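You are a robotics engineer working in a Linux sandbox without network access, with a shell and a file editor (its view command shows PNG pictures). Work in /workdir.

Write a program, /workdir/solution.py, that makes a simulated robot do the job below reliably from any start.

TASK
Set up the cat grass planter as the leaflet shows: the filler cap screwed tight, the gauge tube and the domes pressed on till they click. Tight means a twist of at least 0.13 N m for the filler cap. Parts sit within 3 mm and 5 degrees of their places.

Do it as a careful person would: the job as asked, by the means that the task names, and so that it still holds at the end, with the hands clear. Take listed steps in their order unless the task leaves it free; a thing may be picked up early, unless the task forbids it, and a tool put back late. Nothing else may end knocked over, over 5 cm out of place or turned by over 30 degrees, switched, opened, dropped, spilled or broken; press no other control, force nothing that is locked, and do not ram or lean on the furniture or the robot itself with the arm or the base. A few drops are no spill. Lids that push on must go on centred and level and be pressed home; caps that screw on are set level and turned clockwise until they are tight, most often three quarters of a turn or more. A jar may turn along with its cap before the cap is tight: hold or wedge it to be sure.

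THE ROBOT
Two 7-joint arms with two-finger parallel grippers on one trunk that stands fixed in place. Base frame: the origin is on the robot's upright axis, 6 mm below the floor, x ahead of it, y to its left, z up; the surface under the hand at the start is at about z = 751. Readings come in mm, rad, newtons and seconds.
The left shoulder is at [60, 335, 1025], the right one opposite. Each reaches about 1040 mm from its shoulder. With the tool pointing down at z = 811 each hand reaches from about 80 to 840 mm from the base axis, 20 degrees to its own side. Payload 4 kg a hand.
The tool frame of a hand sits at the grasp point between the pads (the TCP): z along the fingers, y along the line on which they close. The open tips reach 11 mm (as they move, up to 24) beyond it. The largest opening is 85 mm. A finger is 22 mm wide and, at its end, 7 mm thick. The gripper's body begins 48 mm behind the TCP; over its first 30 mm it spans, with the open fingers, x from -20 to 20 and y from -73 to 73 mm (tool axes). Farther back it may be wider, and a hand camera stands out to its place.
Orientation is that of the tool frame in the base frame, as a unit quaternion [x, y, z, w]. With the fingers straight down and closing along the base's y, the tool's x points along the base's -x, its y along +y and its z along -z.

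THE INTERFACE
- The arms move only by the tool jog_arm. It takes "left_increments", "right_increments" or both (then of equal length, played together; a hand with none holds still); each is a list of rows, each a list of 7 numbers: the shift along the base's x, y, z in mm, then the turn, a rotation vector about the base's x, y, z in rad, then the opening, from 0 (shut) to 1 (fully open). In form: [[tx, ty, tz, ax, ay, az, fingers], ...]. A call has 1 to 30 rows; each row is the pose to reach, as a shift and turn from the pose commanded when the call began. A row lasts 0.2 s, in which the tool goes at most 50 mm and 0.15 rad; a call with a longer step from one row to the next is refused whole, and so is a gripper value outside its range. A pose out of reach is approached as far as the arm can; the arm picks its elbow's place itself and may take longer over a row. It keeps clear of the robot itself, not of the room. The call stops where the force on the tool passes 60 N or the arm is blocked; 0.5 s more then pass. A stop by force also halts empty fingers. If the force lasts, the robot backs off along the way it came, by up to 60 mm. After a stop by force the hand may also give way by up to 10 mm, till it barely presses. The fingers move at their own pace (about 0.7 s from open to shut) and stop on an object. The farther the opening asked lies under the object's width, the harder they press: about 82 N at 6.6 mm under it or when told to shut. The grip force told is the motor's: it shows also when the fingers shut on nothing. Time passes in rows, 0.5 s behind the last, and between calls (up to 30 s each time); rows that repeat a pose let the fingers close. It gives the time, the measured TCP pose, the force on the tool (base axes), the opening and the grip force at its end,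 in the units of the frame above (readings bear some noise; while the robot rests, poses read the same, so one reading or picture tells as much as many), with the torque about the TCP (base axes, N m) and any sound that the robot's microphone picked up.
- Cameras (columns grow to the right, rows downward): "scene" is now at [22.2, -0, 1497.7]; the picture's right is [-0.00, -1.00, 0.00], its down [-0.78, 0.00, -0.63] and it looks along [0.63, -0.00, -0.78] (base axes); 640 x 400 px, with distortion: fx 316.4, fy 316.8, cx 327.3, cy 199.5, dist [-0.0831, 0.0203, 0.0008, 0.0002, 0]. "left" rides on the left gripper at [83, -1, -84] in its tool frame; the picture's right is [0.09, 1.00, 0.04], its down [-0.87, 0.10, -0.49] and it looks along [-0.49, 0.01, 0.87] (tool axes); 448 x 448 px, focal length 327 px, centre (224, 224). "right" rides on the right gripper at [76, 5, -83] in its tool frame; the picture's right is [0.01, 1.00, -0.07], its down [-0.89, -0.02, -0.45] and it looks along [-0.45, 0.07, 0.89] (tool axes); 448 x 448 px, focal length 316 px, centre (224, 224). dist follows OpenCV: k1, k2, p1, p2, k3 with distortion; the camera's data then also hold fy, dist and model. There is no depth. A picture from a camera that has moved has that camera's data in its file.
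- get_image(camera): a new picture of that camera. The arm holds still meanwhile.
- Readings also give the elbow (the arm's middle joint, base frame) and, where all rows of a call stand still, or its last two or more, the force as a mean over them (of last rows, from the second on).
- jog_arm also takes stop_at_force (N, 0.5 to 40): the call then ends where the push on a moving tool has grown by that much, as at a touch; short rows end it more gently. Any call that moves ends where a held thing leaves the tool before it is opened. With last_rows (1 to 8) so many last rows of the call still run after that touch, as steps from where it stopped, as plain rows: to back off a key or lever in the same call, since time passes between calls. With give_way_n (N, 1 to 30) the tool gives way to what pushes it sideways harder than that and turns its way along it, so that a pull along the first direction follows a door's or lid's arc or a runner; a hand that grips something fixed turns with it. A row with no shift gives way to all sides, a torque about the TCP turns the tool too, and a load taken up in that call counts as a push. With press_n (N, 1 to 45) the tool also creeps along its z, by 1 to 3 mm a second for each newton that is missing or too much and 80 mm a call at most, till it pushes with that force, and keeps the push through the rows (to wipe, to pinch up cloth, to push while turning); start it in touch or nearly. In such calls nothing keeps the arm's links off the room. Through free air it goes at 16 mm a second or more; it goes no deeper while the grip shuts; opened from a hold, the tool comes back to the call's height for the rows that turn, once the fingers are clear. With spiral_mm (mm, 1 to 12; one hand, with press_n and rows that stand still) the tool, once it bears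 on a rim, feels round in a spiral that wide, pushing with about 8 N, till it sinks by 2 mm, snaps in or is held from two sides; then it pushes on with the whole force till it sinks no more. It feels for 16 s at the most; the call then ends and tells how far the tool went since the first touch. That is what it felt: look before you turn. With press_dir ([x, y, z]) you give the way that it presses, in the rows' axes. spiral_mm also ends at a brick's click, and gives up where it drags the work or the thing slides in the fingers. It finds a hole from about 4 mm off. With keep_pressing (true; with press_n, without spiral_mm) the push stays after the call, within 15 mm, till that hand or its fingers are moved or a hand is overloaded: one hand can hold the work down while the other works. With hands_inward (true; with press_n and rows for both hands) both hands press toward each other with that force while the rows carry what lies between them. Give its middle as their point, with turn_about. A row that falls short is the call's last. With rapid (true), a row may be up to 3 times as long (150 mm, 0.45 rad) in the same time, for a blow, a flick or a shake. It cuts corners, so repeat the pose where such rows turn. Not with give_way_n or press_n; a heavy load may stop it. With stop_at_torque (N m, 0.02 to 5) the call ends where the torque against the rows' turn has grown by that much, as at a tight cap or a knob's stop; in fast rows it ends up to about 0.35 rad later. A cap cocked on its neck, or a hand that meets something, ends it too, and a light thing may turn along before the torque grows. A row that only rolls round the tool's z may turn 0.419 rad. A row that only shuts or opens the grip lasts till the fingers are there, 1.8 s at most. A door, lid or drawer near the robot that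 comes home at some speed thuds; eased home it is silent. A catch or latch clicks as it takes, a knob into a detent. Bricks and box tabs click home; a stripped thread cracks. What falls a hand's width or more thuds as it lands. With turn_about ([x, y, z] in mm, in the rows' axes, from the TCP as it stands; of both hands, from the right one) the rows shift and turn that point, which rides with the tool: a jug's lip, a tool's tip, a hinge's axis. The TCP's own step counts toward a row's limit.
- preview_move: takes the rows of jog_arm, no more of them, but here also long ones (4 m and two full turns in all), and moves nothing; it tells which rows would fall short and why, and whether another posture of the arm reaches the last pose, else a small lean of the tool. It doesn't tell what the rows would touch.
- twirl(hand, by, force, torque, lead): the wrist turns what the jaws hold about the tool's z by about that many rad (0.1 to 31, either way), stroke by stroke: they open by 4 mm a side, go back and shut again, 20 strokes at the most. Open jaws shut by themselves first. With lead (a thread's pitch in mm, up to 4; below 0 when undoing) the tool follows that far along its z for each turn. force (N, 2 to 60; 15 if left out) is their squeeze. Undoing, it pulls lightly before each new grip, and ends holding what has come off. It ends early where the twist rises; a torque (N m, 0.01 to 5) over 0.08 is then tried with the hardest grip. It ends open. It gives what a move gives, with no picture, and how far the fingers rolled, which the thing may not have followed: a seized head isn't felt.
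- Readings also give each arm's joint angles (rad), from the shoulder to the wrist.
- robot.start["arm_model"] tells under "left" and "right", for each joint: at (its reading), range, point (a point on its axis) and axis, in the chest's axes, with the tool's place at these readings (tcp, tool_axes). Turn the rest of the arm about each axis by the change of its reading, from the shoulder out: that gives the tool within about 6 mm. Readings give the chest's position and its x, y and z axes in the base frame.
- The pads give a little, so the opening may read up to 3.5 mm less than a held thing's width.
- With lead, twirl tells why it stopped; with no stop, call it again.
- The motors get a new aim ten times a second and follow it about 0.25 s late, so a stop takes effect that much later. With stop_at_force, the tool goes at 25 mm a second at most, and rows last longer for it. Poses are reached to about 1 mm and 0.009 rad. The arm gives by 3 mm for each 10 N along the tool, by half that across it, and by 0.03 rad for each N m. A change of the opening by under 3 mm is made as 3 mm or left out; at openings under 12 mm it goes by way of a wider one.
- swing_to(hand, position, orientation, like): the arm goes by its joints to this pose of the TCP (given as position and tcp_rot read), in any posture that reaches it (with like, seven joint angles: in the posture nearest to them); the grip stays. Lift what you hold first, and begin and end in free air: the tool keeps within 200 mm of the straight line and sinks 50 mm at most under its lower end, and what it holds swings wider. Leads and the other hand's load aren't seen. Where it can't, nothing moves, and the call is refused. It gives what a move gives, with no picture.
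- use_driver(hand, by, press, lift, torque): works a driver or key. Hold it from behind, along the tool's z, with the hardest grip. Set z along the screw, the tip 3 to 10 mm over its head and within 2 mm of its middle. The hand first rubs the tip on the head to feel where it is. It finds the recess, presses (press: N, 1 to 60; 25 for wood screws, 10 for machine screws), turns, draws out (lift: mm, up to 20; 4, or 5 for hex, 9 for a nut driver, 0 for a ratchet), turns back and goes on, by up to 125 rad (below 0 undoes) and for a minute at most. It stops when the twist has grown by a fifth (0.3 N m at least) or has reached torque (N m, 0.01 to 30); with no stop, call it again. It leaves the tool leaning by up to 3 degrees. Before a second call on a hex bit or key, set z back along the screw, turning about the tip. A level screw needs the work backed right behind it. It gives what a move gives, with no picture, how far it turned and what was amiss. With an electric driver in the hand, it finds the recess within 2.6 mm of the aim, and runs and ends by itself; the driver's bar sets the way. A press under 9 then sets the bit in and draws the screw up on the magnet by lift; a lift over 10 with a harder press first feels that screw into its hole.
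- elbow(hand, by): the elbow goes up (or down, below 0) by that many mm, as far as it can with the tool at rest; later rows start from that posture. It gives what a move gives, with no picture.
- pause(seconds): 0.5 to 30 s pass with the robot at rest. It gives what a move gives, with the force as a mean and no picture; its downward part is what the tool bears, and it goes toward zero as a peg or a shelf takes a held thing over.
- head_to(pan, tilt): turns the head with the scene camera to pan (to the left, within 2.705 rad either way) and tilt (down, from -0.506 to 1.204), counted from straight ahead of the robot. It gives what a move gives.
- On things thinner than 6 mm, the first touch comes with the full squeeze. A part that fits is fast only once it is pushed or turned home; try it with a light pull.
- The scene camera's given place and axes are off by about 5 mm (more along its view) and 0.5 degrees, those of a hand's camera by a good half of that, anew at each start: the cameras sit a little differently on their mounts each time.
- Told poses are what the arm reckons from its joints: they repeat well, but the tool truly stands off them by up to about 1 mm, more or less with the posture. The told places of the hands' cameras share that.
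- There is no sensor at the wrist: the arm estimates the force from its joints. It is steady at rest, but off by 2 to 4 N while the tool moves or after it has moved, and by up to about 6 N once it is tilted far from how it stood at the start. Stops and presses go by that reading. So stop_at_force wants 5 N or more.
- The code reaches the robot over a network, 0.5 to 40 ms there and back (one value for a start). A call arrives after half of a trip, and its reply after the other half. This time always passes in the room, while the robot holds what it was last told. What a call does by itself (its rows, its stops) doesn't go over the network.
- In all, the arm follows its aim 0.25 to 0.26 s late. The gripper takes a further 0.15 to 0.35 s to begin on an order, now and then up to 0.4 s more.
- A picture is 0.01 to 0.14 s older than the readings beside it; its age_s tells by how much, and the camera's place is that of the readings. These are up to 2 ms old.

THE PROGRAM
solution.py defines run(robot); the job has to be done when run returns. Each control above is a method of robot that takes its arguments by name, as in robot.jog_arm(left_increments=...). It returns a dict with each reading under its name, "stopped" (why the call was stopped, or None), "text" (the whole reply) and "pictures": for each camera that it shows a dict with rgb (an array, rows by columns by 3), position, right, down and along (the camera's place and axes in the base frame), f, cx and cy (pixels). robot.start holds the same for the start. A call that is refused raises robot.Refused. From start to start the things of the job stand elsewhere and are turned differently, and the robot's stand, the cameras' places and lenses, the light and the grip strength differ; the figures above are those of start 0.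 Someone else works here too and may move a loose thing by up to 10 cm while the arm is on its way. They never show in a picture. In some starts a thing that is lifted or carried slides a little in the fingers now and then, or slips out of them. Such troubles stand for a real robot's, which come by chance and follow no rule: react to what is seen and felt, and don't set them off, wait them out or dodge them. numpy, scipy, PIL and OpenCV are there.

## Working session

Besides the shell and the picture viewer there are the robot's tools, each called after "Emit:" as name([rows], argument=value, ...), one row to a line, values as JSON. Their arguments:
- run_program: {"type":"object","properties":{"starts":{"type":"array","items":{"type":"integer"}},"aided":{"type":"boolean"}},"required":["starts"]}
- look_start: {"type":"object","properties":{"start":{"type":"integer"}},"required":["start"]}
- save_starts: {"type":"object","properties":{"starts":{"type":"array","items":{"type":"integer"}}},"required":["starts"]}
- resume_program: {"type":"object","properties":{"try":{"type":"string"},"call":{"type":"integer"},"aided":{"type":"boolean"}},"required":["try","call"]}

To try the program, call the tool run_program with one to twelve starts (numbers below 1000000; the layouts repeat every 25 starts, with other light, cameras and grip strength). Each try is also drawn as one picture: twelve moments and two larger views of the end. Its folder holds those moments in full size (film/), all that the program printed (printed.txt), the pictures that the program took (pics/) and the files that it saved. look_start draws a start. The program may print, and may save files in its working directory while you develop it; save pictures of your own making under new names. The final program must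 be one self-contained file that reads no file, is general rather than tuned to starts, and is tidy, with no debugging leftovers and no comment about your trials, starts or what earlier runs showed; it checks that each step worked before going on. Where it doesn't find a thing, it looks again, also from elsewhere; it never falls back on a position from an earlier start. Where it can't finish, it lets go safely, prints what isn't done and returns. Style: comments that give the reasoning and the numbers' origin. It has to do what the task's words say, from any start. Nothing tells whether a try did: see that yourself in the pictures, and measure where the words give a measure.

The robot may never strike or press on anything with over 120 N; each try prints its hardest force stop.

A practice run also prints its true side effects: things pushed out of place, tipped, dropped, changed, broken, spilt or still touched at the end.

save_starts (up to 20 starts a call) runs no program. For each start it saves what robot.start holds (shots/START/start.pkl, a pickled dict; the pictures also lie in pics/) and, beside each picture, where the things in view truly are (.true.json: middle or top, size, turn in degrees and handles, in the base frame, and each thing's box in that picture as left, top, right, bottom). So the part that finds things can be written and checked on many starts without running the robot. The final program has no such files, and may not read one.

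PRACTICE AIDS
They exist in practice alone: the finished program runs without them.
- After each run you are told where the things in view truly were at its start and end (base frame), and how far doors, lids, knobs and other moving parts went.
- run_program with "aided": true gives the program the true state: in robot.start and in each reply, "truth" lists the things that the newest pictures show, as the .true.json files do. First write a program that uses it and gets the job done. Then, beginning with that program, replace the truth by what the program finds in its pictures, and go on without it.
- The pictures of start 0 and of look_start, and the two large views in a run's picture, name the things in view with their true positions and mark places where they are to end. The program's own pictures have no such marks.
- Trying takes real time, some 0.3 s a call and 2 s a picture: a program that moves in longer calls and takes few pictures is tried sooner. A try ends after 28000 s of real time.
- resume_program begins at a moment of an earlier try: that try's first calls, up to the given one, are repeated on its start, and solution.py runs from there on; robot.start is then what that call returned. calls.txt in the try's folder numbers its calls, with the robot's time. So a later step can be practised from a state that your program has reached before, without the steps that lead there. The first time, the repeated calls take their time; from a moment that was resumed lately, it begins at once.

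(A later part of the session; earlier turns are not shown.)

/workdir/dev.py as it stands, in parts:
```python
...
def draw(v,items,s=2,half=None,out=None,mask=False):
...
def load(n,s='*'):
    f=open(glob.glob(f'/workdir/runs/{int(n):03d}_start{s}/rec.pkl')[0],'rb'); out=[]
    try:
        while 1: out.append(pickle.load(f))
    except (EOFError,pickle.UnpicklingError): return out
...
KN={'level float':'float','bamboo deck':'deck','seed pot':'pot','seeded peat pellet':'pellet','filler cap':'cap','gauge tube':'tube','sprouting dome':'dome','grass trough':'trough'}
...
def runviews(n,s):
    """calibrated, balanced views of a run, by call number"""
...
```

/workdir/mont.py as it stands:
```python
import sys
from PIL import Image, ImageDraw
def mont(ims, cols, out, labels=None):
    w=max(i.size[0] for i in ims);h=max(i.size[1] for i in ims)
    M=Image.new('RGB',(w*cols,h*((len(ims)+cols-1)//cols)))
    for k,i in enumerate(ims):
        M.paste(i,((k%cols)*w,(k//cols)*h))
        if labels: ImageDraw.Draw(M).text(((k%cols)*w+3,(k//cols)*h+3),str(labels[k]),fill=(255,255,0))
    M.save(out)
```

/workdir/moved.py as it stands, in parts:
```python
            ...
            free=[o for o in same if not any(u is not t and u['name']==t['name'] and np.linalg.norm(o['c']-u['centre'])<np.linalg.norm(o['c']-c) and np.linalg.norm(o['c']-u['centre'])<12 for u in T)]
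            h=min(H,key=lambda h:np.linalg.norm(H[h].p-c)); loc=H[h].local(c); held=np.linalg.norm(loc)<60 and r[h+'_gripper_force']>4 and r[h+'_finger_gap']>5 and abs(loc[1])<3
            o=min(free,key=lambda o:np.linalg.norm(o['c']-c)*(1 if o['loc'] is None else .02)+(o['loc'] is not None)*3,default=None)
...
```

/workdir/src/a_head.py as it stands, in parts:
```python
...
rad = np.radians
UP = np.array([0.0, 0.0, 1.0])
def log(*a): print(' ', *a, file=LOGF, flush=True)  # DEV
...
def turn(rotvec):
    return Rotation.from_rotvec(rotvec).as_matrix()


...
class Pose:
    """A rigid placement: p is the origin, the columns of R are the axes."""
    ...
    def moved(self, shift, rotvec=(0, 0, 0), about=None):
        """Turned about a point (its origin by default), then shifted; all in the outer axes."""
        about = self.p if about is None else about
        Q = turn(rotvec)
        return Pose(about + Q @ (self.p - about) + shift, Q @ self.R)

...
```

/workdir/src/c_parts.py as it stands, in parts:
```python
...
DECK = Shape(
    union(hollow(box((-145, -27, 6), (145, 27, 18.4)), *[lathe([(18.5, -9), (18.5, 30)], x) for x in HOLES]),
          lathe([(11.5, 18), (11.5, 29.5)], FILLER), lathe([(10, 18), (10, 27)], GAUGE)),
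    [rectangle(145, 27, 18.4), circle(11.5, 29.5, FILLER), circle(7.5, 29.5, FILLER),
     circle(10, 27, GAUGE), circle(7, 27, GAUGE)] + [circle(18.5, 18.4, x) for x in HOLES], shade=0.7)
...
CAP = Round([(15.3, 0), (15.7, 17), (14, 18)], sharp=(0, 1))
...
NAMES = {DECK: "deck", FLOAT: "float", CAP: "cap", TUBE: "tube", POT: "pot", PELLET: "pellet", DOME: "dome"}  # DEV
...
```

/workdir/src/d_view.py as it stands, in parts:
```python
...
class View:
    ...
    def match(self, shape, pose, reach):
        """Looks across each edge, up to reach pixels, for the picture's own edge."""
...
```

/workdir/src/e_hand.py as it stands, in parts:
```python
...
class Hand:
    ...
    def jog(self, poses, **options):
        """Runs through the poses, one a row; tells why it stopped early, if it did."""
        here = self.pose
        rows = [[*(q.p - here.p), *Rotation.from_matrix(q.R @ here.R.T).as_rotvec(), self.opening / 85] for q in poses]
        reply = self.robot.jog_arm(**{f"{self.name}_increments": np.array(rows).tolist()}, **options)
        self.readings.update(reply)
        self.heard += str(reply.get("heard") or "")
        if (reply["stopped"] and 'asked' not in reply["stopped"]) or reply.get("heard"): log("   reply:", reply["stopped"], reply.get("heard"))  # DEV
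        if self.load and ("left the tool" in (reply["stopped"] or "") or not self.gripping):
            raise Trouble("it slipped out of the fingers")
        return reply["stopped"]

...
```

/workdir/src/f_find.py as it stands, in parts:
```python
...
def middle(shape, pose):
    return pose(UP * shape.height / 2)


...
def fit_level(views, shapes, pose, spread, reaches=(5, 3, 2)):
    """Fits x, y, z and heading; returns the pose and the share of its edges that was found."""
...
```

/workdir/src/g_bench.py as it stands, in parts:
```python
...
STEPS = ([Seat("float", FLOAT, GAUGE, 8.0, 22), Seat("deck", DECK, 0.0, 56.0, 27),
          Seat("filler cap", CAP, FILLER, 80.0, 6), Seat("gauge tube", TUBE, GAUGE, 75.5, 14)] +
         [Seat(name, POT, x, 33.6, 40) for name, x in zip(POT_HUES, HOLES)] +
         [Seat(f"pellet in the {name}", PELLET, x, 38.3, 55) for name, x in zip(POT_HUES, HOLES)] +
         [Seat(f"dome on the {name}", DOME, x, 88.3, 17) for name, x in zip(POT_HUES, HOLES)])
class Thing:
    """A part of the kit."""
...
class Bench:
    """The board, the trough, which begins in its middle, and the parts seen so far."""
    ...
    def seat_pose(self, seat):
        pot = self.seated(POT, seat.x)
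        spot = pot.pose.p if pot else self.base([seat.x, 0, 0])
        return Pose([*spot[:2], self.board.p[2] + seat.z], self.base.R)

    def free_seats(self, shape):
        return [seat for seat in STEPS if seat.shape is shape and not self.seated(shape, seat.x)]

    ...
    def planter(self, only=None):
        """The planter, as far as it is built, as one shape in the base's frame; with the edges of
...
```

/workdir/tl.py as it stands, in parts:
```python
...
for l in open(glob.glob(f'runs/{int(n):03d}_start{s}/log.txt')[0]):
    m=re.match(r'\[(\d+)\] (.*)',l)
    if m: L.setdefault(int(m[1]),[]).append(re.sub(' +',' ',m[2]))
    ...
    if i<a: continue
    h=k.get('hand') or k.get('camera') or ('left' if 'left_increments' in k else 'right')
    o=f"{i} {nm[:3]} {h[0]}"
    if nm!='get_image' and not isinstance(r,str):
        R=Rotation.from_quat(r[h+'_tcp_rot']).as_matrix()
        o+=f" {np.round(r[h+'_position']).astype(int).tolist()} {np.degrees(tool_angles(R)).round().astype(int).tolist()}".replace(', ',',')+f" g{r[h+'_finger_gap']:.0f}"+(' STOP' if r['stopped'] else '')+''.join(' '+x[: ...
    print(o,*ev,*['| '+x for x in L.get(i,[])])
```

Emit:
run_program(starts=[200,203,204,205,211,214], aided=true)

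```text
start 200: the program ran to its end; ended at 1253 s after 453 calls; force stops 0; side effects: kit planter pot yellow on the floor; picture: runs/022_start200/film.png
truly, at the start (base frame, mm): level float middle [497.0, 163.0, 799.0], turned 62.0 degrees; bamboo deck middle [534.0, 10.0, 774.0], turned -88.0 degrees; seed pot middle [521.0, 217.0, 789.0], turned 97.0 degrees; seeded peat pellet middle [677.0, -172.0, 793.0], turned -107.0 degrees; seed pot middle [678.0, 333.0, 789.0], turned -117.0 degrees; seeded peat pellet middle [658.0, -295.0, 793.0], turned -20.0 degrees; seed pot middle [533.0, 302.0, 789.0], turned -82.0 degrees; seeded peat pellet middle [539.0, -324.0, 793.0], turned -22.0 degrees; filler cap middle [575.0, 328.0, 768.0], turned -110.0 degrees; gauge tube middle [665.0, -227.0, 772.0], turned 173.0 degrees; sprouting dome middle [711.0, 409.0, 777.0], turned 106.0 degrees; sprouting dome middle [529.0, 426.0, 777.0], turned -38.0 degrees; sprouting dome middle [646.0, -362.0, 777.0], turned 150.0 degrees; grass trough middle [660.0, 32.0, 790.0], turned -92.0 degrees; planter work board middle [660.0, 32.0, 761.0], turned -92.0 degrees
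truly, at the end (base frame, mm): bamboo deck middle [661.0, 34.0, 829.0], turned -92.0 degrees; seed pot middle [499.0, 92.0, 26.0], turned 123.0 degrees; seeded peat pellet middle [678.0, -170.0, 793.0], turned -107.0 degrees; seed pot middle [678.0, 333.0, 789.0], turned -117.0 degrees; seeded peat pellet middle [658.0, -295.0, 793.0], turned -20.0 degrees; seed pot middle [533.0, 302.0, 789.0], turned -82.0 degrees; seeded peat pellet middle [539.0, -324.0, 793.0], turned -22.0 degrees; filler cap middle [666.0, 151.0, 842.0], turned -152.0 degrees; gauge tube middle [657.0, -80.0, 852.0], turned -11.0 degrees; sprouting dome middle [711.0, 409.0, 777.0], turned 106.0 degrees; sprouting dome middle [529.0, 426.0, 777.0], turned -38.0 degrees; sprouting dome middle [647.0, -362.0, 777.0], turned 150.0 degrees; tea towel middle [431.0, 818.0, 889.0], its own corners [[269.0, 937.0, 887.0], [270.0, 933.0, 888.0], [277.0, 934.0, 890.0], [282.0, 934.0, 892.0]], 27% lying open
gauge tube: it slipped out of the fingers
yellow pot: it slipped out of the fingers
yellow pot: it is nowhere to be seen
yellow pot: it is nowhere to be seen
yellow pot: it is nowhere to be seen
yellow pot: it is nowhere to be seen
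yellow pot: it is nowhere to be seen
Not done: yellow pot, green pot, orange pot, pellet in the yellow pot, pellet in the green pot, pellet in the orange pot, dome on the yellow pot, dome on the green pot, dome on the orange pot

start 203: the program ran to its end; ended at 844 s after 416 calls; force stops 0; side effects: none; picture: runs/022_start203/film.png
truly, at the start (base frame, mm): level float middle [596.0, -46.0, 800.0], turned -9.0 degrees; bamboo deck middle [611.0, 158.0, 775.0], turned 93.0 degrees; seed pot middle [772.0, 391.0, 789.0], turned 13.0 degrees; seeded peat pellet middle [562.0, 502.0, 793.0], turned 145.0 degrees; seed pot middle [609.0, -284.0, 789.0], turned -91.0 degrees; seeded peat pellet middle [730.0, -258.0, 793.0], turned -68.0 degrees; seed pot middle [634.0, 407.0, 789.0], turned -107.0 degrees; seeded peat pellet middle [659.0, -268.0, 793.0], turned -17.0 degrees; filler cap middle [678.0, 470.0, 769.0], turned -178.0 degrees; gauge tube middle [654.0, -204.0, 773.0], turned 22.0 degrees; sprouting dome middle [684.0, 520.0, 777.0], turned -111.0 degrees; sprouting dome middle [745.0, 470.0, 777.0], turned 153.0 degrees; sprouting dome middle [819.0, -152.0, 777.0], turned 51.0 degrees; grass trough middle [753.0, 131.0, 791.0], turned -87.0 degrees; planter work board middle [753.0, 131.0, 762.0], turned -87.0 degrees
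truly, at the end (base frame, mm): level float middle [750.0, 18.0, 808.0], turned -41.0 degrees; bamboo deck middle [750.0, 132.0, 830.0], turned -90.0 degrees; seed pot middle [750.0, 195.0, 823.0], turned -16.0 degrees; seeded peat pellet middle [750.0, 195.0, 831.0], turned 53.0 degrees; seed pot middle [750.0, 132.0, 823.0], turned -136.0 degrees; seeded peat pellet middle [751.0, 132.0, 831.0], turned 38.0 degrees; seed pot middle [751.0, 71.0, 823.0], turned -106.0 degrees; seeded peat pellet middle [751.0, 70.0, 831.0], turned 88.0 degrees; filler cap middle [749.0, 249.0, 843.0], turned 120.0 degrees; gauge tube middle [750.0, 18.0, 852.0], turned 104.0 degrees; sprouting dome middle [750.0, 195.0, 864.0], turned -139.0 degrees; sprouting dome middle [750.0, 132.0, 864.0], turned 46.0 degrees; sprouting dome middle [751.0, 71.0, 865.0], turned 51.0 degrees
dome on the orange pot: the planter isn't to be seen
dome on the orange pot: the planter isn't to be seen
dome on the orange pot: the planter isn't to be seen
dome on the orange pot: the planter isn't to be seen
dome on the orange pot: the planter isn't to be seen
dome on the orange pot: the planter isn't to be seen
Not done: dome on the orange pot

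start 204: the program ran to its end; ended at 369 s after 164 calls; force stops 0; side effects: none; picture: runs/022_start204/film.png
truly, at the start (base frame, mm): level float middle [610.0, 7.0, 803.0], turned -35.0 degrees; bamboo deck middle [545.0, 130.0, 778.0], turned 90.0 degrees; seed pot middle [661.0, 469.0, 792.0], turned -140.0 degrees; seeded peat pellet middle [734.0, -108.0, 796.0], turned 39.0 degrees; seed pot middle [754.0, 472.0, 792.0], turned -70.0 degrees; seeded peat pellet middle [723.0, -173.0, 796.0], turned 88.0 degrees; seed pot middle [710.0, 539.0, 792.0], turned 161.0 degrees; seeded peat pellet middle [625.0, -256.0, 796.0], turned 119.0 degrees; filler cap middle [584.0, 373.0, 772.0], turned -139.0 degrees; gauge tube middle [627.0, -171.0, 776.0], turned -159.0 degrees; sprouting dome middle [582.0, 425.0, 780.0], turned 110.0 degrees; sprouting dome middle [577.0, 531.0, 780.0], turned -68.0 degrees; sprouting dome middle [559.0, -226.0, 780.0], turned -59.0 degrees; grass trough middle [700.0, 144.0, 794.0], turned -92.0 degrees; planter work board middle [700.0, 144.0, 765.0], turned -92.0 degrees
truly, at the end (base frame, mm): level float middle [688.0, 31.0, 811.0], turned -38.0 degrees; bamboo deck middle [697.0, 145.0, 833.0], turned -95.0 degrees; seed pot middle [661.0, 469.0, 792.0], turned -140.0 degrees; seeded peat pellet middle [734.0, -108.0, 796.0], turned 39.0 degrees; seed pot middle [754.0, 472.0, 792.0], turned -70.0 degrees; seeded peat pellet middle [723.0, -173.0, 796.0], turned 88.0 degrees; seed pot middle [710.0, 539.0, 792.0], turned 161.0 degrees; seeded peat pellet middle [579.0, 118.0, 796.0], turned 164.0 degrees; filler cap middle [707.0, 261.0, 846.0], turned 146.0 degrees; gauge tube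 middle [627.0, -170.0, 776.0], turned 111.0 degrees; sprouting dome middle [582.0, 425.0, 780.0], turned 110.0 degrees; sprouting dome middle [577.0, 531.0, 780.0], turned -68.0 degrees; sprouting dome middle [583.0, 209.0, 780.0], turned 47.0 degrees
gauge tube: no hand can get at it
gauge tube: no hand can get at it
gauge tube: no hand can get at it
gauge tube: no hand can get at it
gauge tube: no hand can get at it
gauge tube: no hand can get at it
Not done: gauge tube, yellow pot, green pot, orange pot, pellet in the yellow pot, pellet in the green pot, pellet in the orange pot, dome on the yellow pot, dome on the green pot, dome on the orange pot

start 205: the program ran to its end; ended at 1661 s after 903 calls; force stops 0; side effects: none; picture: runs/022_start205/film.png
truly, at the start (base frame, mm): level float middle [573.0, -47.0, 796.0], turned -79.0 degrees; bamboo deck middle [607.0, 168.0, 771.0], turned 94.0 degrees; seed pot middle [702.0, 499.0, 785.0], turned -136.0 degrees; seeded peat pellet middle [722.0, -41.0, 789.0], turned 165.0 degrees; seed pot middle [744.0, 444.0, 785.0], turned -63.0 degrees; seeded peat pellet middle [732.0, -180.0, 789.0], turned -50.0 degrees; seed pot middle [585.0, 376.0, 785.0], turned -135.0 degrees; seeded peat pellet middle [710.0, -129.0, 789.0], turned -128.0 degrees; filler cap middle [564.0, 428.0, 765.0], turned 43.0 degrees; gauge tube middle [572.0, -228.0, 769.0], turned 102.0 degrees; sprouting dome middle [618.0, 537.0, 773.0], turned -43.0 degrees; sprouting dome middle [534.0, 515.0, 773.0], turned -108.0 degrees; sprouting dome middle [619.0, -162.0, 773.0], turned 82.0 degrees; grass trough middle [716.0, 166.0, 787.0], turned -87.0 degrees; planter work board middle [716.0, 166.0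, 758.0], turned -87.0 degrees
truly, at the end (base frame, mm): bamboo deck middle [716.0, 167.0, 826.0], turned -87.0 degrees; seed pot middle [714.0, 230.0, 819.0], turned 180.0 degrees; seeded peat pellet middle [713.0, 230.0, 827.0], turned 164.0 degrees; seed pot middle [717.0, 167.0, 819.0], turned -125.0 degrees; seeded peat pellet middle [719.0, 103.0, 827.0], turned 40.0 degrees; seed pot middle [719.0, 104.0, 819.0], turned -121.0 degrees; seeded peat pellet middle [716.0, 167.0, 827.0], turned -39.0 degrees; filler cap middle [711.0, 283.0, 839.0], turned 118.0 degrees; gauge tube middle [722.0, 53.0, 849.0], turned -94.0 degrees; sprouting dome middle [717.0, 167.0, 862.0], turned -68.0 degrees; sprouting dome middle [596.0, 160.0, 773.0], turned -124.0 degrees; sprouting dome middle [714.0, 230.0, 861.0], turned 96.0 degrees
gauge tube: the fingers didn't close on it
dome on the green pot: it doesn't sit in its seat
dome on the green pot: the planter isn't to be seen
dome on the green pot: the planter isn't to be seen
dome on the green pot: the planter isn't to be seen
dome on the green pot: the planter isn't to be seen
dome on the green pot: the planter isn't to be seen
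Not done: dome on the green pot, dome on the orange pot

start 211: the program ran to its end; ended at 754 s after 360 calls; force stops 0; side effects: none; picture: runs/022_start211/film.png
truly, at the start (base frame, mm): level float middle [699.0, -172.0, 796.0], turned 125.0 degrees; bamboo deck middle [623.0, 44.0, 771.0], turned 88.0 degrees; seed pot middle [700.0, 239.0, 785.0], turned 175.0 degrees; seeded peat pellet middle [734.0, -188.0, 789.0], turned -142.0 degrees; seed pot middle [817.0, 250.0, 785.0], turned 33.0 degrees; seeded peat pellet middle [695.0, -296.0, 789.0], turned 95.0 degrees; seed pot middle [692.0, 319.0, 785.0], turned 3.0 degrees; seeded peat pellet middle [630.0, -377.0, 789.0], turned -46.0 degrees; filler cap middle [744.0, 384.0, 765.0], turned -102.0 degrees; gauge tube middle [549.0, -374.0, 769.0], turned 152.0 degrees; sprouting dome middle [626.0, 295.0, 773.0], turned -145.0 degrees; sprouting dome middle [677.0, 413.0, 773.0], turned -100.0 degrees; sprouting dome middle [583.0, -224.0, 773.0], turned -146.0 degrees; grass trough middle [744.0, 10.0, 787.0], turned -98.0 degrees; planter work board middle [744.0, 10.0, 758.0], turned -98.0 degrees
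truly, at the end (base frame, mm): level float middle [729.0, -103.0, 804.0], turned 141.0 degrees; bamboo deck middle [656.0, 108.0, 783.0], turned -100.0 degrees; seed pot middle [708.0, 239.0, 785.0], turned -175.0 degrees; seeded peat pellet middle [734.0, -188.0, 789.0], turned -142.0 degrees; seed pot middle [817.0, 250.0, 785.0], turned 33.0 degrees; seeded peat pellet middle [695.0, -296.0, 789.0], turned 95.0 degrees; seed pot middle [692.0, 319.0, 785.0], turned 3.0 degrees; seeded peat pellet middle [630.0, -377.0, 789.0], turned -46.0 degrees; filler cap middle [744.0, 384.0, 765.0], turned -102.0 degrees; gauge tube middle [856.0, -64.0, 774.0], turned -126.0 degrees; sprouting dome middle [626.0, 295.0, 773.0], turned -145.0 degrees; sprouting dome middle [677.0, 413.0, 773.0], turned -100.0 degrees; sprouting dome middle [583.0, -224.0, 773.0], turned -146.0 degrees
deck: the fingers didn't close on it
deck: it is nowhere to be seen
deck: it is nowhere to be seen
deck: it is nowhere to be seen
deck: it is nowhere to be seen
deck: it is nowhere to be seen
Not done: deck, filler cap, gauge tube, yellow pot, green pot, orange pot, pellet in the yellow pot, pellet in the green pot, pellet in the orange pot, dome on the yellow pot, dome on the green pot, dome on the orange pot

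start 214: the program ran to its end; ended at 4609 s after 2835 calls; force stops 0; side effects: none; picture: runs/022_start214/film.png
truly, at the start (base frame, mm): level float middle [700.0, -147.0, 786.0], turned 50.0 degrees; bamboo deck middle [577.0, 140.0, 761.0], turned -99.0 degrees; seed pot middle [742.0, 455.0, 775.0], turned -119.0 degrees; seeded peat pellet middle [725.0, -81.0, 779.0], turned -2.0 degrees; seed pot middle [790.0, 366.0, 775.0], turned -155.0 degrees; seeded peat pellet middle [626.0, -156.0, 779.0], turned -3.0 degrees; seed pot middle [712.0, 342.0, 775.0], turned 150.0 degrees; seeded peat pellet middle [737.0, -286.0, 779.0], turned -48.0 degrees; filler cap middle [605.0, 476.0, 755.0], turned 86.0 degrees; gauge tube middle [574.0, -152.0, 759.0], turned -71.0 degrees; sprouting dome middle [556.0, 390.0, 760.0], turned -111.0 degrees; sprouting dome middle [756.0, 519.0, 763.0], turned -74.0 degrees; sprouting dome middle [584.0, -231.0, 763.0], turned -85.0 degrees; grass trough middle [735.0, 111.0, 777.0], turned -91.0 degrees; planter work board middle [735.0, 111.0, 748.0], turned -91.0 degrees
truly, at the end (base frame, mm): bamboo deck middle [737.0, 111.0, 816.0], turned -91.0 degrees; seed pot middle [737.0, 171.0, 809.0], turned 180.0 degrees; seeded peat pellet middle [737.0, 111.0, 817.0], turned -18.0 degrees; seed pot middle [738.0, 110.0, 809.0], turned 151.0 degrees; seeded peat pellet middle [738.0, 171.0, 817.0], turned 26.0 degrees; seed pot middle [736.0, 49.0, 809.0], turned 45.0 degrees; seeded peat pellet middle [735.0, 49.0, 817.0], turned -122.0 degrees; filler cap middle [739.0, 227.0, 829.0], turned 116.0 degrees; gauge tube middle [734.0, -3.0, 838.0], turned -152.0 degrees; sprouting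 dome middle [615.0, 113.0, 763.0], turned -169.0 degrees; sprouting dome middle [738.0, 110.0, 852.0], turned -179.0 degrees; sprouting dome middle [737.0, 171.0, 850.0], turned -48.0 degrees
pellet in the orange pot: it slipped out of the fingers
dome on the green pot: it doesn't sit in its seat
dome on the green pot: the fingers didn't close on it
dome on the green pot: the planter isn't to be seen
dome on the green pot: it won't go in
dome on the green pot: it won't go in
dome on the green pot: it won't go in
Not done: dome on the green pot, dome on the orange pot
```

```bash
cd /workdir; grep -n -E "==|TROUBLE|plan " runs/022_start200/log.txt | cut -c1-200 | head -30
```

```text
19:[25] == float
22:[34] plan right float 0.2 True [45. 10.] 28.0 [30. 10.] at [496.91 163.99 799.03] lean 0 to -151
30:[47] == deck
31:[49] plan right deck 0.6 True [92. 15.] 70.0 [88. 15.] at [534.21  10.87 774.73] lean 0 to 0
39:[62] == filler cap
40:[66] plan left cap 0.6 True [30.  0.] 47.5 [-15.   0.] at [574.89 328.57 768.07] lean 0 to 25
57:[122] == gauge tube
60:[130] plan right tube 6.0 False [-97.   7.] 41.7 [-0.  7.] at [ 665.39 -225.59  771.87] lean 90 to 83
63:[135] TROUBLE gauge tube it slipped out of the fingers
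67:[144] plan right tube 10.9 False [71. 23.] 41.7 [150.  22.] at [ 650.98 -193.1   772.13] lean 90 to 71
74:[166] plan right tube 1.7 True [151. -45.] 41.7 [75. 45.] at [539.27   9.07 771.7 ] lean 90 to 151
85:[192] plan left tube 2.2 True [ 91. -30.] 41.7 [ 0. 60.] at [540.14  39.32 772.22] lean 90 to 91
95:[213] == yellow pot
96:[215] plan right pot 0.2 True [60. 20.] 59.7 [45. 20.] at [521.39 218.48 789.02] lean 0 to 33
99:[220] TROUBLE yellow pot it slipped out of the fingers
101:[268] TROUBLE yellow pot it is nowhere to be seen
102:[314] TROUBLE yellow pot it is nowhere to be seen
103:[360] TROUBLE yellow pot it is nowhere to be seen
104:[406] TROUBLE yellow pot it is nowhere to be seen
105:[452] TROUBLE yellow pot it is nowhere to be seen
```

View /workdir/runs/022_start200/film.png

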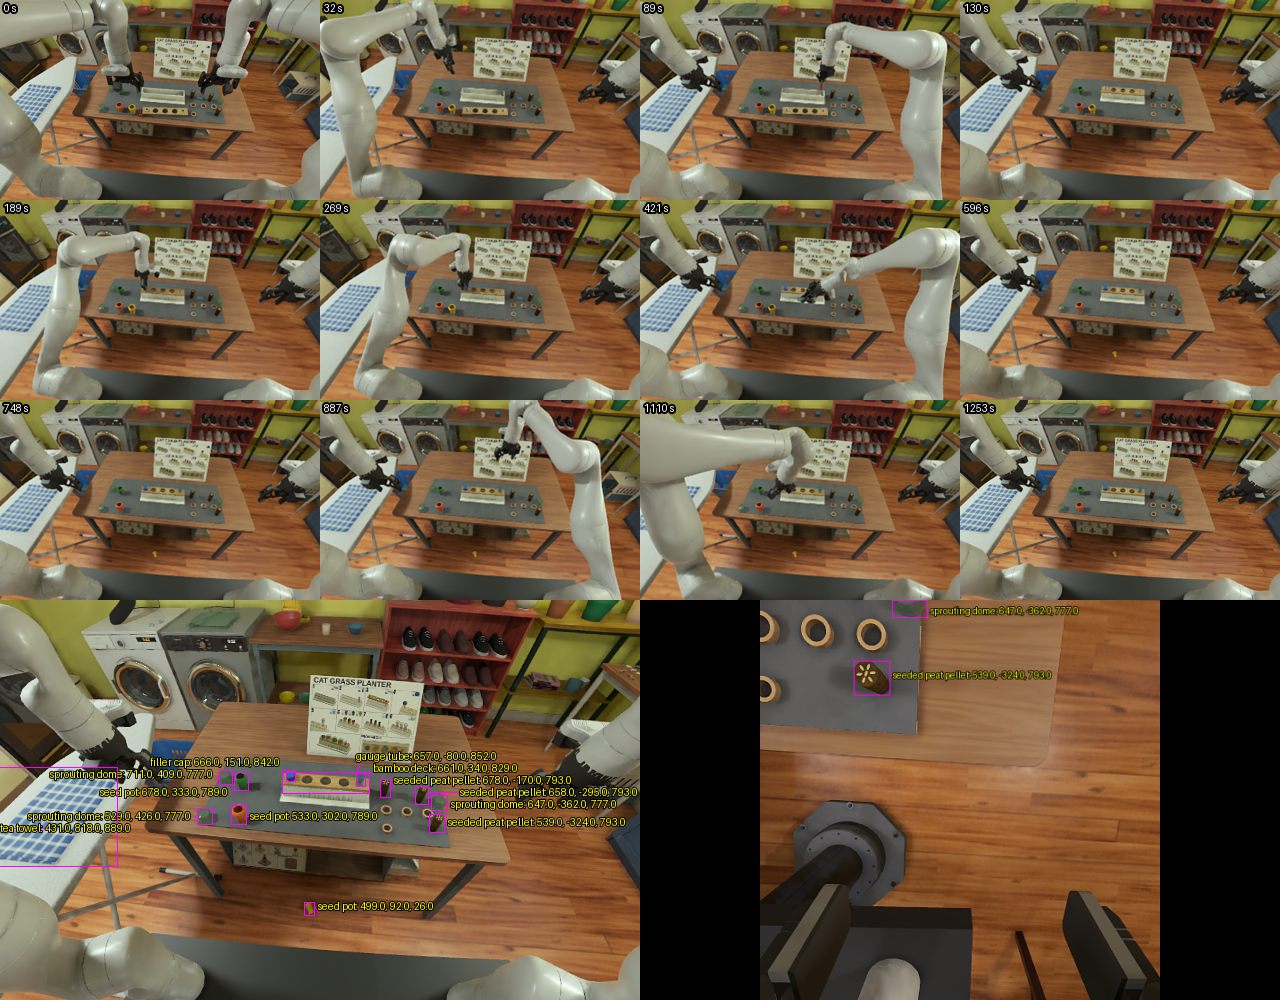

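```bash
cd /workdir && python3 tl.py 22 200 215 224 pot | cut -c1-250; python3 tl.py 22 200 131 139 tube | cut -c1-250; python3 - <<'EOF'
from dev import *
for n,s in (22,200),(22,214),(18,200):
    C=load(n,s)
    for i,(nm,k,r) in enumerate(C):
        if not isinstance(r,str) and r.get('stopped') and 'left the tool' in r['stopped']:
            h='left' if 'left_increments' in k else 'right'
            j=i-1
            while C[j][0]=='get_image' or C[j][2][h+'_gripper_force']>4: j-=1
            g=C[j+1][2]
            print(n,s,i,r['stopped'],r.get('heard'),'grip call',j+1,'t',r['clock']-g['clock'],np.subtract(r[h+'_position'],g[h+'_position']),g[h+'_gripper_force'],r[h+'_finger_gap'],len(k[h+'_increments']))
EOF
```

```text
215 get r | plan right pot 0.2 True [60. 20.] 59.7 [45. 20.] at [521.39 218.48 789.02] lean 0 to 33
216 jog r [519,213,919] [60,20] g60
217 jog r [518,213,851] [60,20] g60 stop_at
218 jog r [519,214,826] [60,20] g60 stop_at
219 jog r [519,214,826] [60,20] g44 | grip [-0.03 0.87 0.2 ] 43.7 22.3
220 jog r [519,214,960] [60,20] g40 STOP pot[445,179,778]t132 |  reply: stopped in row 8 (right hand): the held thing left the tool; the commanded pose is now the measured one thud | TROUBLE yellow pot it slipped out of the fingers
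221 jog r [519,214,960] [60,20] g49 pot[330,-67,31]t94 |  reply: None thud
222 jog r [514,185,1035] [60,20] g49 pot[457,-56,26]t80
223 swi r [400,-430,1080] [0,11] g49 pot[499,92,26]t80
224 jog l [468,231,1007] [-14,15] g85
131 jog r [667,-216,897] [-96,8] g42
132 jog r [666,-217,815] [-96,7] g42 stop_at
133 jog r [667,-216,790] [-96,7] g42 stop_at
134 jog r [667,-217,790] [-96,8] g26 | grip [ 0.2 0.03 -0.51] 25.9 22.7
135 jog r [666,-218,902] [-96,8] g21 STOP tube[656,-197,772]t90 |  reply: stopped in row 7 (right hand): the held thing left the tool; the commanded pose is now the measured one None | TROUBLE gauge tube it slipped out of the fingers
136 jog r [666,-217,902] [-96,8] g30 tube[650,-195,772]t90
137 jog r [611,-236,997] [10,15] g85
138 get r | found tube [ 650. -194. 772.] lean 90 q 0.65 hue 0
139 jog r [615,-283,964] [68,27] g85
22 200 135 stopped in row 7 (right hand): the held thing left the tool; the commanded pose is now the measured one None grip call 134 t 1.7999999999999545 [ -0.2  -0.8 112.5] 22.7 20.7 7
22 200 220 stopped in row 8 (right hand): the held thing left the tool; the commanded pose is now the measured one thud grip call 219 t 1.9999999999999432 [  0.3  -0.4 133.6] 22.3 40.0 8
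22 214 263 stopped in row 5 (right hand): the held thing left the tool; the commanded pose is now the measured one thud grip call 261 t 3.5 [ -0.4  88.5 132.5] 8.2 22.4 17
18 200 449 stopped in row 6 (right hand): the held thing left the tool; the commanded pose is now the measured one thud grip call 447 t 3.7000000000000455 [ 42.5 103.1 131.6] 9.0 24.4 17
18 200 542 stopped in row 8 (left hand): the held thing left the tool; the commanded pose is now the measured one None grip call 541 t 1.8999999999999773 [ -0.2   0.2 126.1] 21.4 40.3 9
```

```bash
cd /workdir && for s in 200 203 204 205 211 214; do echo $s $(grep -E " base " runs/022_start$s/log.txt | awk '{print $NF}' | head -48); done;  for s in 200 203 204 205 211 214; do echo $s $(grep -E " centre " runs/022_start$s/log.txt | awk '{print substr($3,1,3) $NF}' | head -30); done; awk '/== dome on the yellow/{f=1} f' runs/022_start205/log.txt | head -70 | sed 's/  */ /g' | cut -c1-150
```

```text
200 0.84 0.79 0.89 0.83 0.87 0.78 0.93 0.91 0.81
203 0.73 0.83 0.72 0.86 0.88 0.87 0.65 0.61 0.73 0.79 0.74 0.93 0.75 0.76 0.71 0.69 0.66 0.66 0.77 0.60 0.65 0.56 0.61 0.55 0.65 0.57 0.52 0.51 0.43 0.46 0.35 0.44 0.41 0.35 0.44 0.43 0.37 0.42 0.40 0.35 0.43 0.42 0.36 0.42 0.40 0.36 0.45 0.41
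204 0.85 0.79 0.66 0.93 0.94 0.82
205 0.82 0.83 0.71 0.85 0.96 0.85 0.90 0.90 0.71 0.79 0.67 0.69 0.68 0.70 0.67 0.60 0.65 0.58 0.65 0.56 0.61 0.58 0.50 0.40 0.47 0.43 0.47 0.47 0.50 0.46 0.43 0.51 0.51 0.56 0.45 0.41 0.41 0.45 0.29 0.32 0.33 0.22 0.33 0.32 0.22 0.31 0.34 0.23
211 0.90 0.77
214 0.83 0.78 0.73 0.85 0.94 0.75 0.96 0.96 0.84 0.80 0.75 0.77 0.60 0.68 0.66 0.74 0.58 0.67 0.63 0.53 0.54 0.57 0.60 0.56 0.45 0.47 0.55 0.59 0.55 0.60 0.50 0.34 0.40 0.49 0.27 0.34 0.44
200 flo0.68 dec0.85
203 flo0.84 dec0.79 pot0.73 pot0.79 pot0.74 pot0.82 pel0.86 pot0.00 pel0.32 pot0.90 pel0.66 pot0.75 pot0.92 pot0.45
204 flo0.79 dec0.90
205 flo0.87 dec0.85 pot0.76 pot0.79 pot0.75 pot0.62 pel0.87 pot0.63 pel0.86 pot0.97 pel0.60 pot0.79 pot0.70 pot0.22 pot0.52 pot0.53 pot0.52 pot0.35 pot0.51 pot0.48 pot0.29
211 flo0.82
214 flo0.69 dec0.87 pot0.77 pot0.73 pot0.66 pot0.85 pel0.83 pot0.83 pel0.51 pot0.88 pel0.82 pot0.70 pot0.77 pot0.60 pot0.71 pot0.55 pot0.70 pot0.00 pot0.26
[296] == dome on the yellow pot
[302] examine [0.75 0.76 0.75 0.76 0.75 0.75]
[302] examined dome [534.46 515.48 774.28] lean 0 to -153 q 0.75
[304] plan left dome 0.3 True [-45. 20.] 59.8 [-30. 20.] at [ 618.92 -161.44 774.23] lean 0 to -4
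[308] grip [-0.14 0.35 0.47] 44.0 20.6
[311] hold [0.5 0.84] -0.2 q 0.71
[311] hold [0.62 0.82] -0.9 q 0.73
[311] base [ 1.4 -0.09 0.06] -0.37 q 0.61
[311] centre pot [ 0.11 -0.12 -0. ] q 0.79
[314] inserted [ 0.26 -0.52 -0.93] [-1. -2.4 -0.5]
[318] base [-0.08 -1.05 0.11] 0.24 q 0.58
[320] felt left 0 [ 0.01 -0.36 -1. ]
[321] reply: None snap
[321] pressed 40 [-4.9 -0.5 41.5] snap
[323] == dome on the green pot
[325] plan left dome 0.5 True [-15. 10.] 59.8 [-45. 10.] at [618.98 536.29 774.13] lean 0 to -59
[329] grip [-0.41 0.27 0.32] 44.0 25.8
[332] hold [0.1 0.41] -0.1 q 0.61
[332] hold [0.43 0.29] -1.4 q 0.61
[332] base [ 0.04 0.01 -0.07] -0.20 q 0.50
[332] centre pot [ 0.01 -0.13 -0. ] q 0.70
[335] inserted [ 1.45 -0.12 -0.82] [-0.5 -2.3 1.4]
[339] base [-0.05 -0.04 -0.03] 0.22 q 0.40
[341] base [-0.6 0.21 0.01] 0.24 q 0.47
[344] felt left 10 [ -0.03 -0.96 -11.83]
[344] TROUBLE dome on the green pot it doesn't sit in its seat
[357] found dome [684. 218. 774.] lean 0 q 0.60 hue 0
[361] examine [ 0. 0. 0. -0.01 -0. -0. ]
[361] examined dome [683.77 219.89 774.27] lean 0 to 14 q 0.00
[375] found dome [683. 185. 774.] lean 0 q 0.43 hue 0
[379] examine [0. 0. 0. 0. 0. 0.]
[379] examined dome [685.04 185.95 774.28] lean 0 to 114 q 0.00
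[403] found dome [684. 162. 774.] lean 0 q 0.60 hue 0
[407] examine [0. 0. 0.01 0.01 0.01 0.01]
[407] examined dome [685.93 164.19 774.27] lean 0 to 164 q 0.00
[461] plan left dome 0.7 True [-60. 10.] 59.8 [-45. 10.] at [534.75 515.13 773.59] lean 1 to -157
[465] grip [-0.1 0.6 0.47] 44.5 22.6
[468] hold [0.56 0.13] 0.0 q 0.59
[468] hold [ 1.38 -0.42] -1.8 q 0.59
[468] base [ 0.71 -0.24 -0.09] -0.22 q 0.43
[470] hold [-0.37 0.07] -0.1 q 0.58
[470] hold [-0.7 0.4] -0.1 q 0.62
[470] base [0.14 0.03 0.01] 0.04 q 0.47
[471] centre pot [ 0.04 -0.15 0. ] q 0.22
[473] inserted [ 0.09 0.36 30.45] [ 0.1 -0.6 1. ]
[476] hold [0.17 0.13] -0.0 q 0.50
[476] hold [ 0.74 -0.21] -1.5 q 0.49
[476] base [ 0.89 -0.37 -0.06] -0.21 q 0.47
[476] centre pot [ 0.07 -0.45 -0. ] q 0.52
[478] inserted [ 1.49 -1.07 30.35] [-1.7 -1.7 0.4]
[481] hold [-0.23 0.13] -0.2 q 0.47
[481] hold [ 1.87 -1.39] -6.7 q 0.56
[481] base [-0.09 0.53 0.01] 0.07 q 0.50
[481] centre pot [-0.02 -0.08 -0. ] q 0.53
[483] inserted [ 0.13 -0.46 30.3 ] [-1.1 -1.8 0.1]
[486] hold [-0.35 0.18] -0.2 q 0.55
[486] hold [ 0.7 -0.41] -3.5 q 0.57
[486] base [-0.42 -0.48 -0.1 ] -0.11 q 0.46
[486] centre pot [-0.03 -0.08 -0. ] q 0.52
[488] inserted [ 1.61 -0.52 29.87] [-0.9 -2.2 0.9]
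[491] hold [-0.41 0.35] -0.2 q 0.63
[491] hold [-1.08 0.91] 0.5 q 0.70
[494] set down [ 0.07 -0.1 -1.55] lean 0
[524] found dome [686. 175. 774.] lean 0 q 0.57 hue 0
[528] examine [0. 0. 0. 0. 0. 0.]
[528] examined dome [685.71 175.33 774.26] lean 0 to -139 q 0.00
[580] plan left dome 0.5 True [30. 10.] 59.8 [-45. 10.] at [596.47 160.29 774.35] lean 0 to 100
[584] grip [0.81 0.74 0.2 ] 44.5 25.3
[587] hold [-0.55 0.34] -0.2 q 0.48
[587] hold [-0.41 0.53] -2.8 q 0.57
```

```bash
cd /workdir && cat mont.py; cat > dev2.py <<'EOF'
from dev import *
SH={v:k for k,v in NAMES.items()}
def loglines(n,s):
    L=[]
    for l in open(glob.glob(f'/workdir/runs/{int(n):03d}_start{s}/log.txt')[0]):
        m=re.match(r'\[(\d+)\] (.*)',l)
        if m: L.append((int(m[1]),re.sub(' +',' ',m[2])))
    return L
def true_bench(v,T,C):
    """bench with seated things from the truth at the view's call"""
    B=Bench(T); seen={}
    for nm,k,r in C[:v.call+1]:
        for t in ([] if isinstance(r,str) else r.get('truth') or []):
            if KN.get(t['name']) in('trough','deck'): seen[KN[t['name']]]=t
    def P(t,z): return Pose([*t['centre'][:2],T.p[2]+z],turn(UP*rad(t['yaw'])))
    B.trough=P(seen['trough'],0); d=seen['deck']
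    if abs(d['centre'][2]-T.p[2]-70)<4 and np.linalg.norm(np.subtract(d['centre'][:2],B.trough.p[:2]))<20:
        th=Thing(DECK,P(d,56)); th.seat=STEPS[1]; B.things.append(th)
    for nm,k,r in C[:v.call+1][::-1]:
        for t in ([] if isinstance(r,str) else r.get('truth') or []):
            sh=SH.get(KN.get(t['name']))
            if sh is None or sh is DECK: continue
            for seat in B.free_seats(sh):
                if np.linalg.norm(middle(sh,B.seat_pose(seat))-t['centre'])<7:
                    th=Thing(sh,B.seat_pose(seat).moved(-UP*6*(sh is CAP and t['centre'][2]-T.p[2]<86))); th.seat=seat; B.things.append(th)
    return B
EOF
python3 - <<'EOF'
from dev2 import *
V,T,C=runviews(22,205); ims=[]
for c in 311,318,332,339,341,468:
    v=V[c]; B=true_bench(v,T,C); sh=B.planter(); po,q=fit_level([v],[sh],B.base,[1.5,1.5,.4,rad(1)]); print(c,q,[NAMES[t.shape] for t in B.things])
    ims.append(draw(v,[(sh,po)],s=2).resize((660,660),Image.LANCZOS))
W=Image.new('RGB',(1980,1320))
for i,im in enumerate(ims): W.paste(im,(660*(i%3),660*(i//3)))
W.save('pics/a.png')
EOF
```

```text
import sys
from PIL import Image, ImageDraw
def mont(ims, cols, out, labels=None):
    w=max(i.size[0] for i in ims);h=max(i.size[1] for i in ims)
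    M=Image.new('RGB',(w*cols,h*((len(ims)+cols-1)//cols)))
    for k,i in enumerate(ims):
        M.paste(i,((k%cols)*w,(k//cols)*h))
        if labels: ImageDraw.Draw(M).text(((k%cols)*w+3,(k//cols)*h+3),str(labels[k]),fill=(255,255,0))
    M.save(out)
311 0.5326984281721456 ['deck', 'float', 'pot', 'pellet', 'pot', 'pellet', 'pot', 'pellet', 'tube', 'cap']
318 0.5240522959644727 ['deck', 'float', 'pot', 'pellet', 'pot', 'pellet', 'pot', 'pellet', 'tube', 'dome', 'cap']
332 0.3972036360708375 ['deck', 'float', 'pot', 'pellet', 'pot', 'pellet', 'pot', 'pellet', 'tube', 'dome', 'cap']
339 0.4044672341547334 ['deck', 'float', 'pot', 'pellet', 'pot', 'pellet', 'pot', 'pellet', 'tube', 'dome', 'dome', 'cap']
341 0.4862628768804588 ['deck', 'float', 'pot', 'pellet', 'pot', 'pellet', 'pot', 'pellet', 'tube', 'dome', 'dome', 'cap']
468 0.34242639915401546 ['deck', 'float', 'pot', 'pellet', 'pot', 'pellet', 'pot', 'pellet', 'tube', 'dome', 'dome', 'cap']
```

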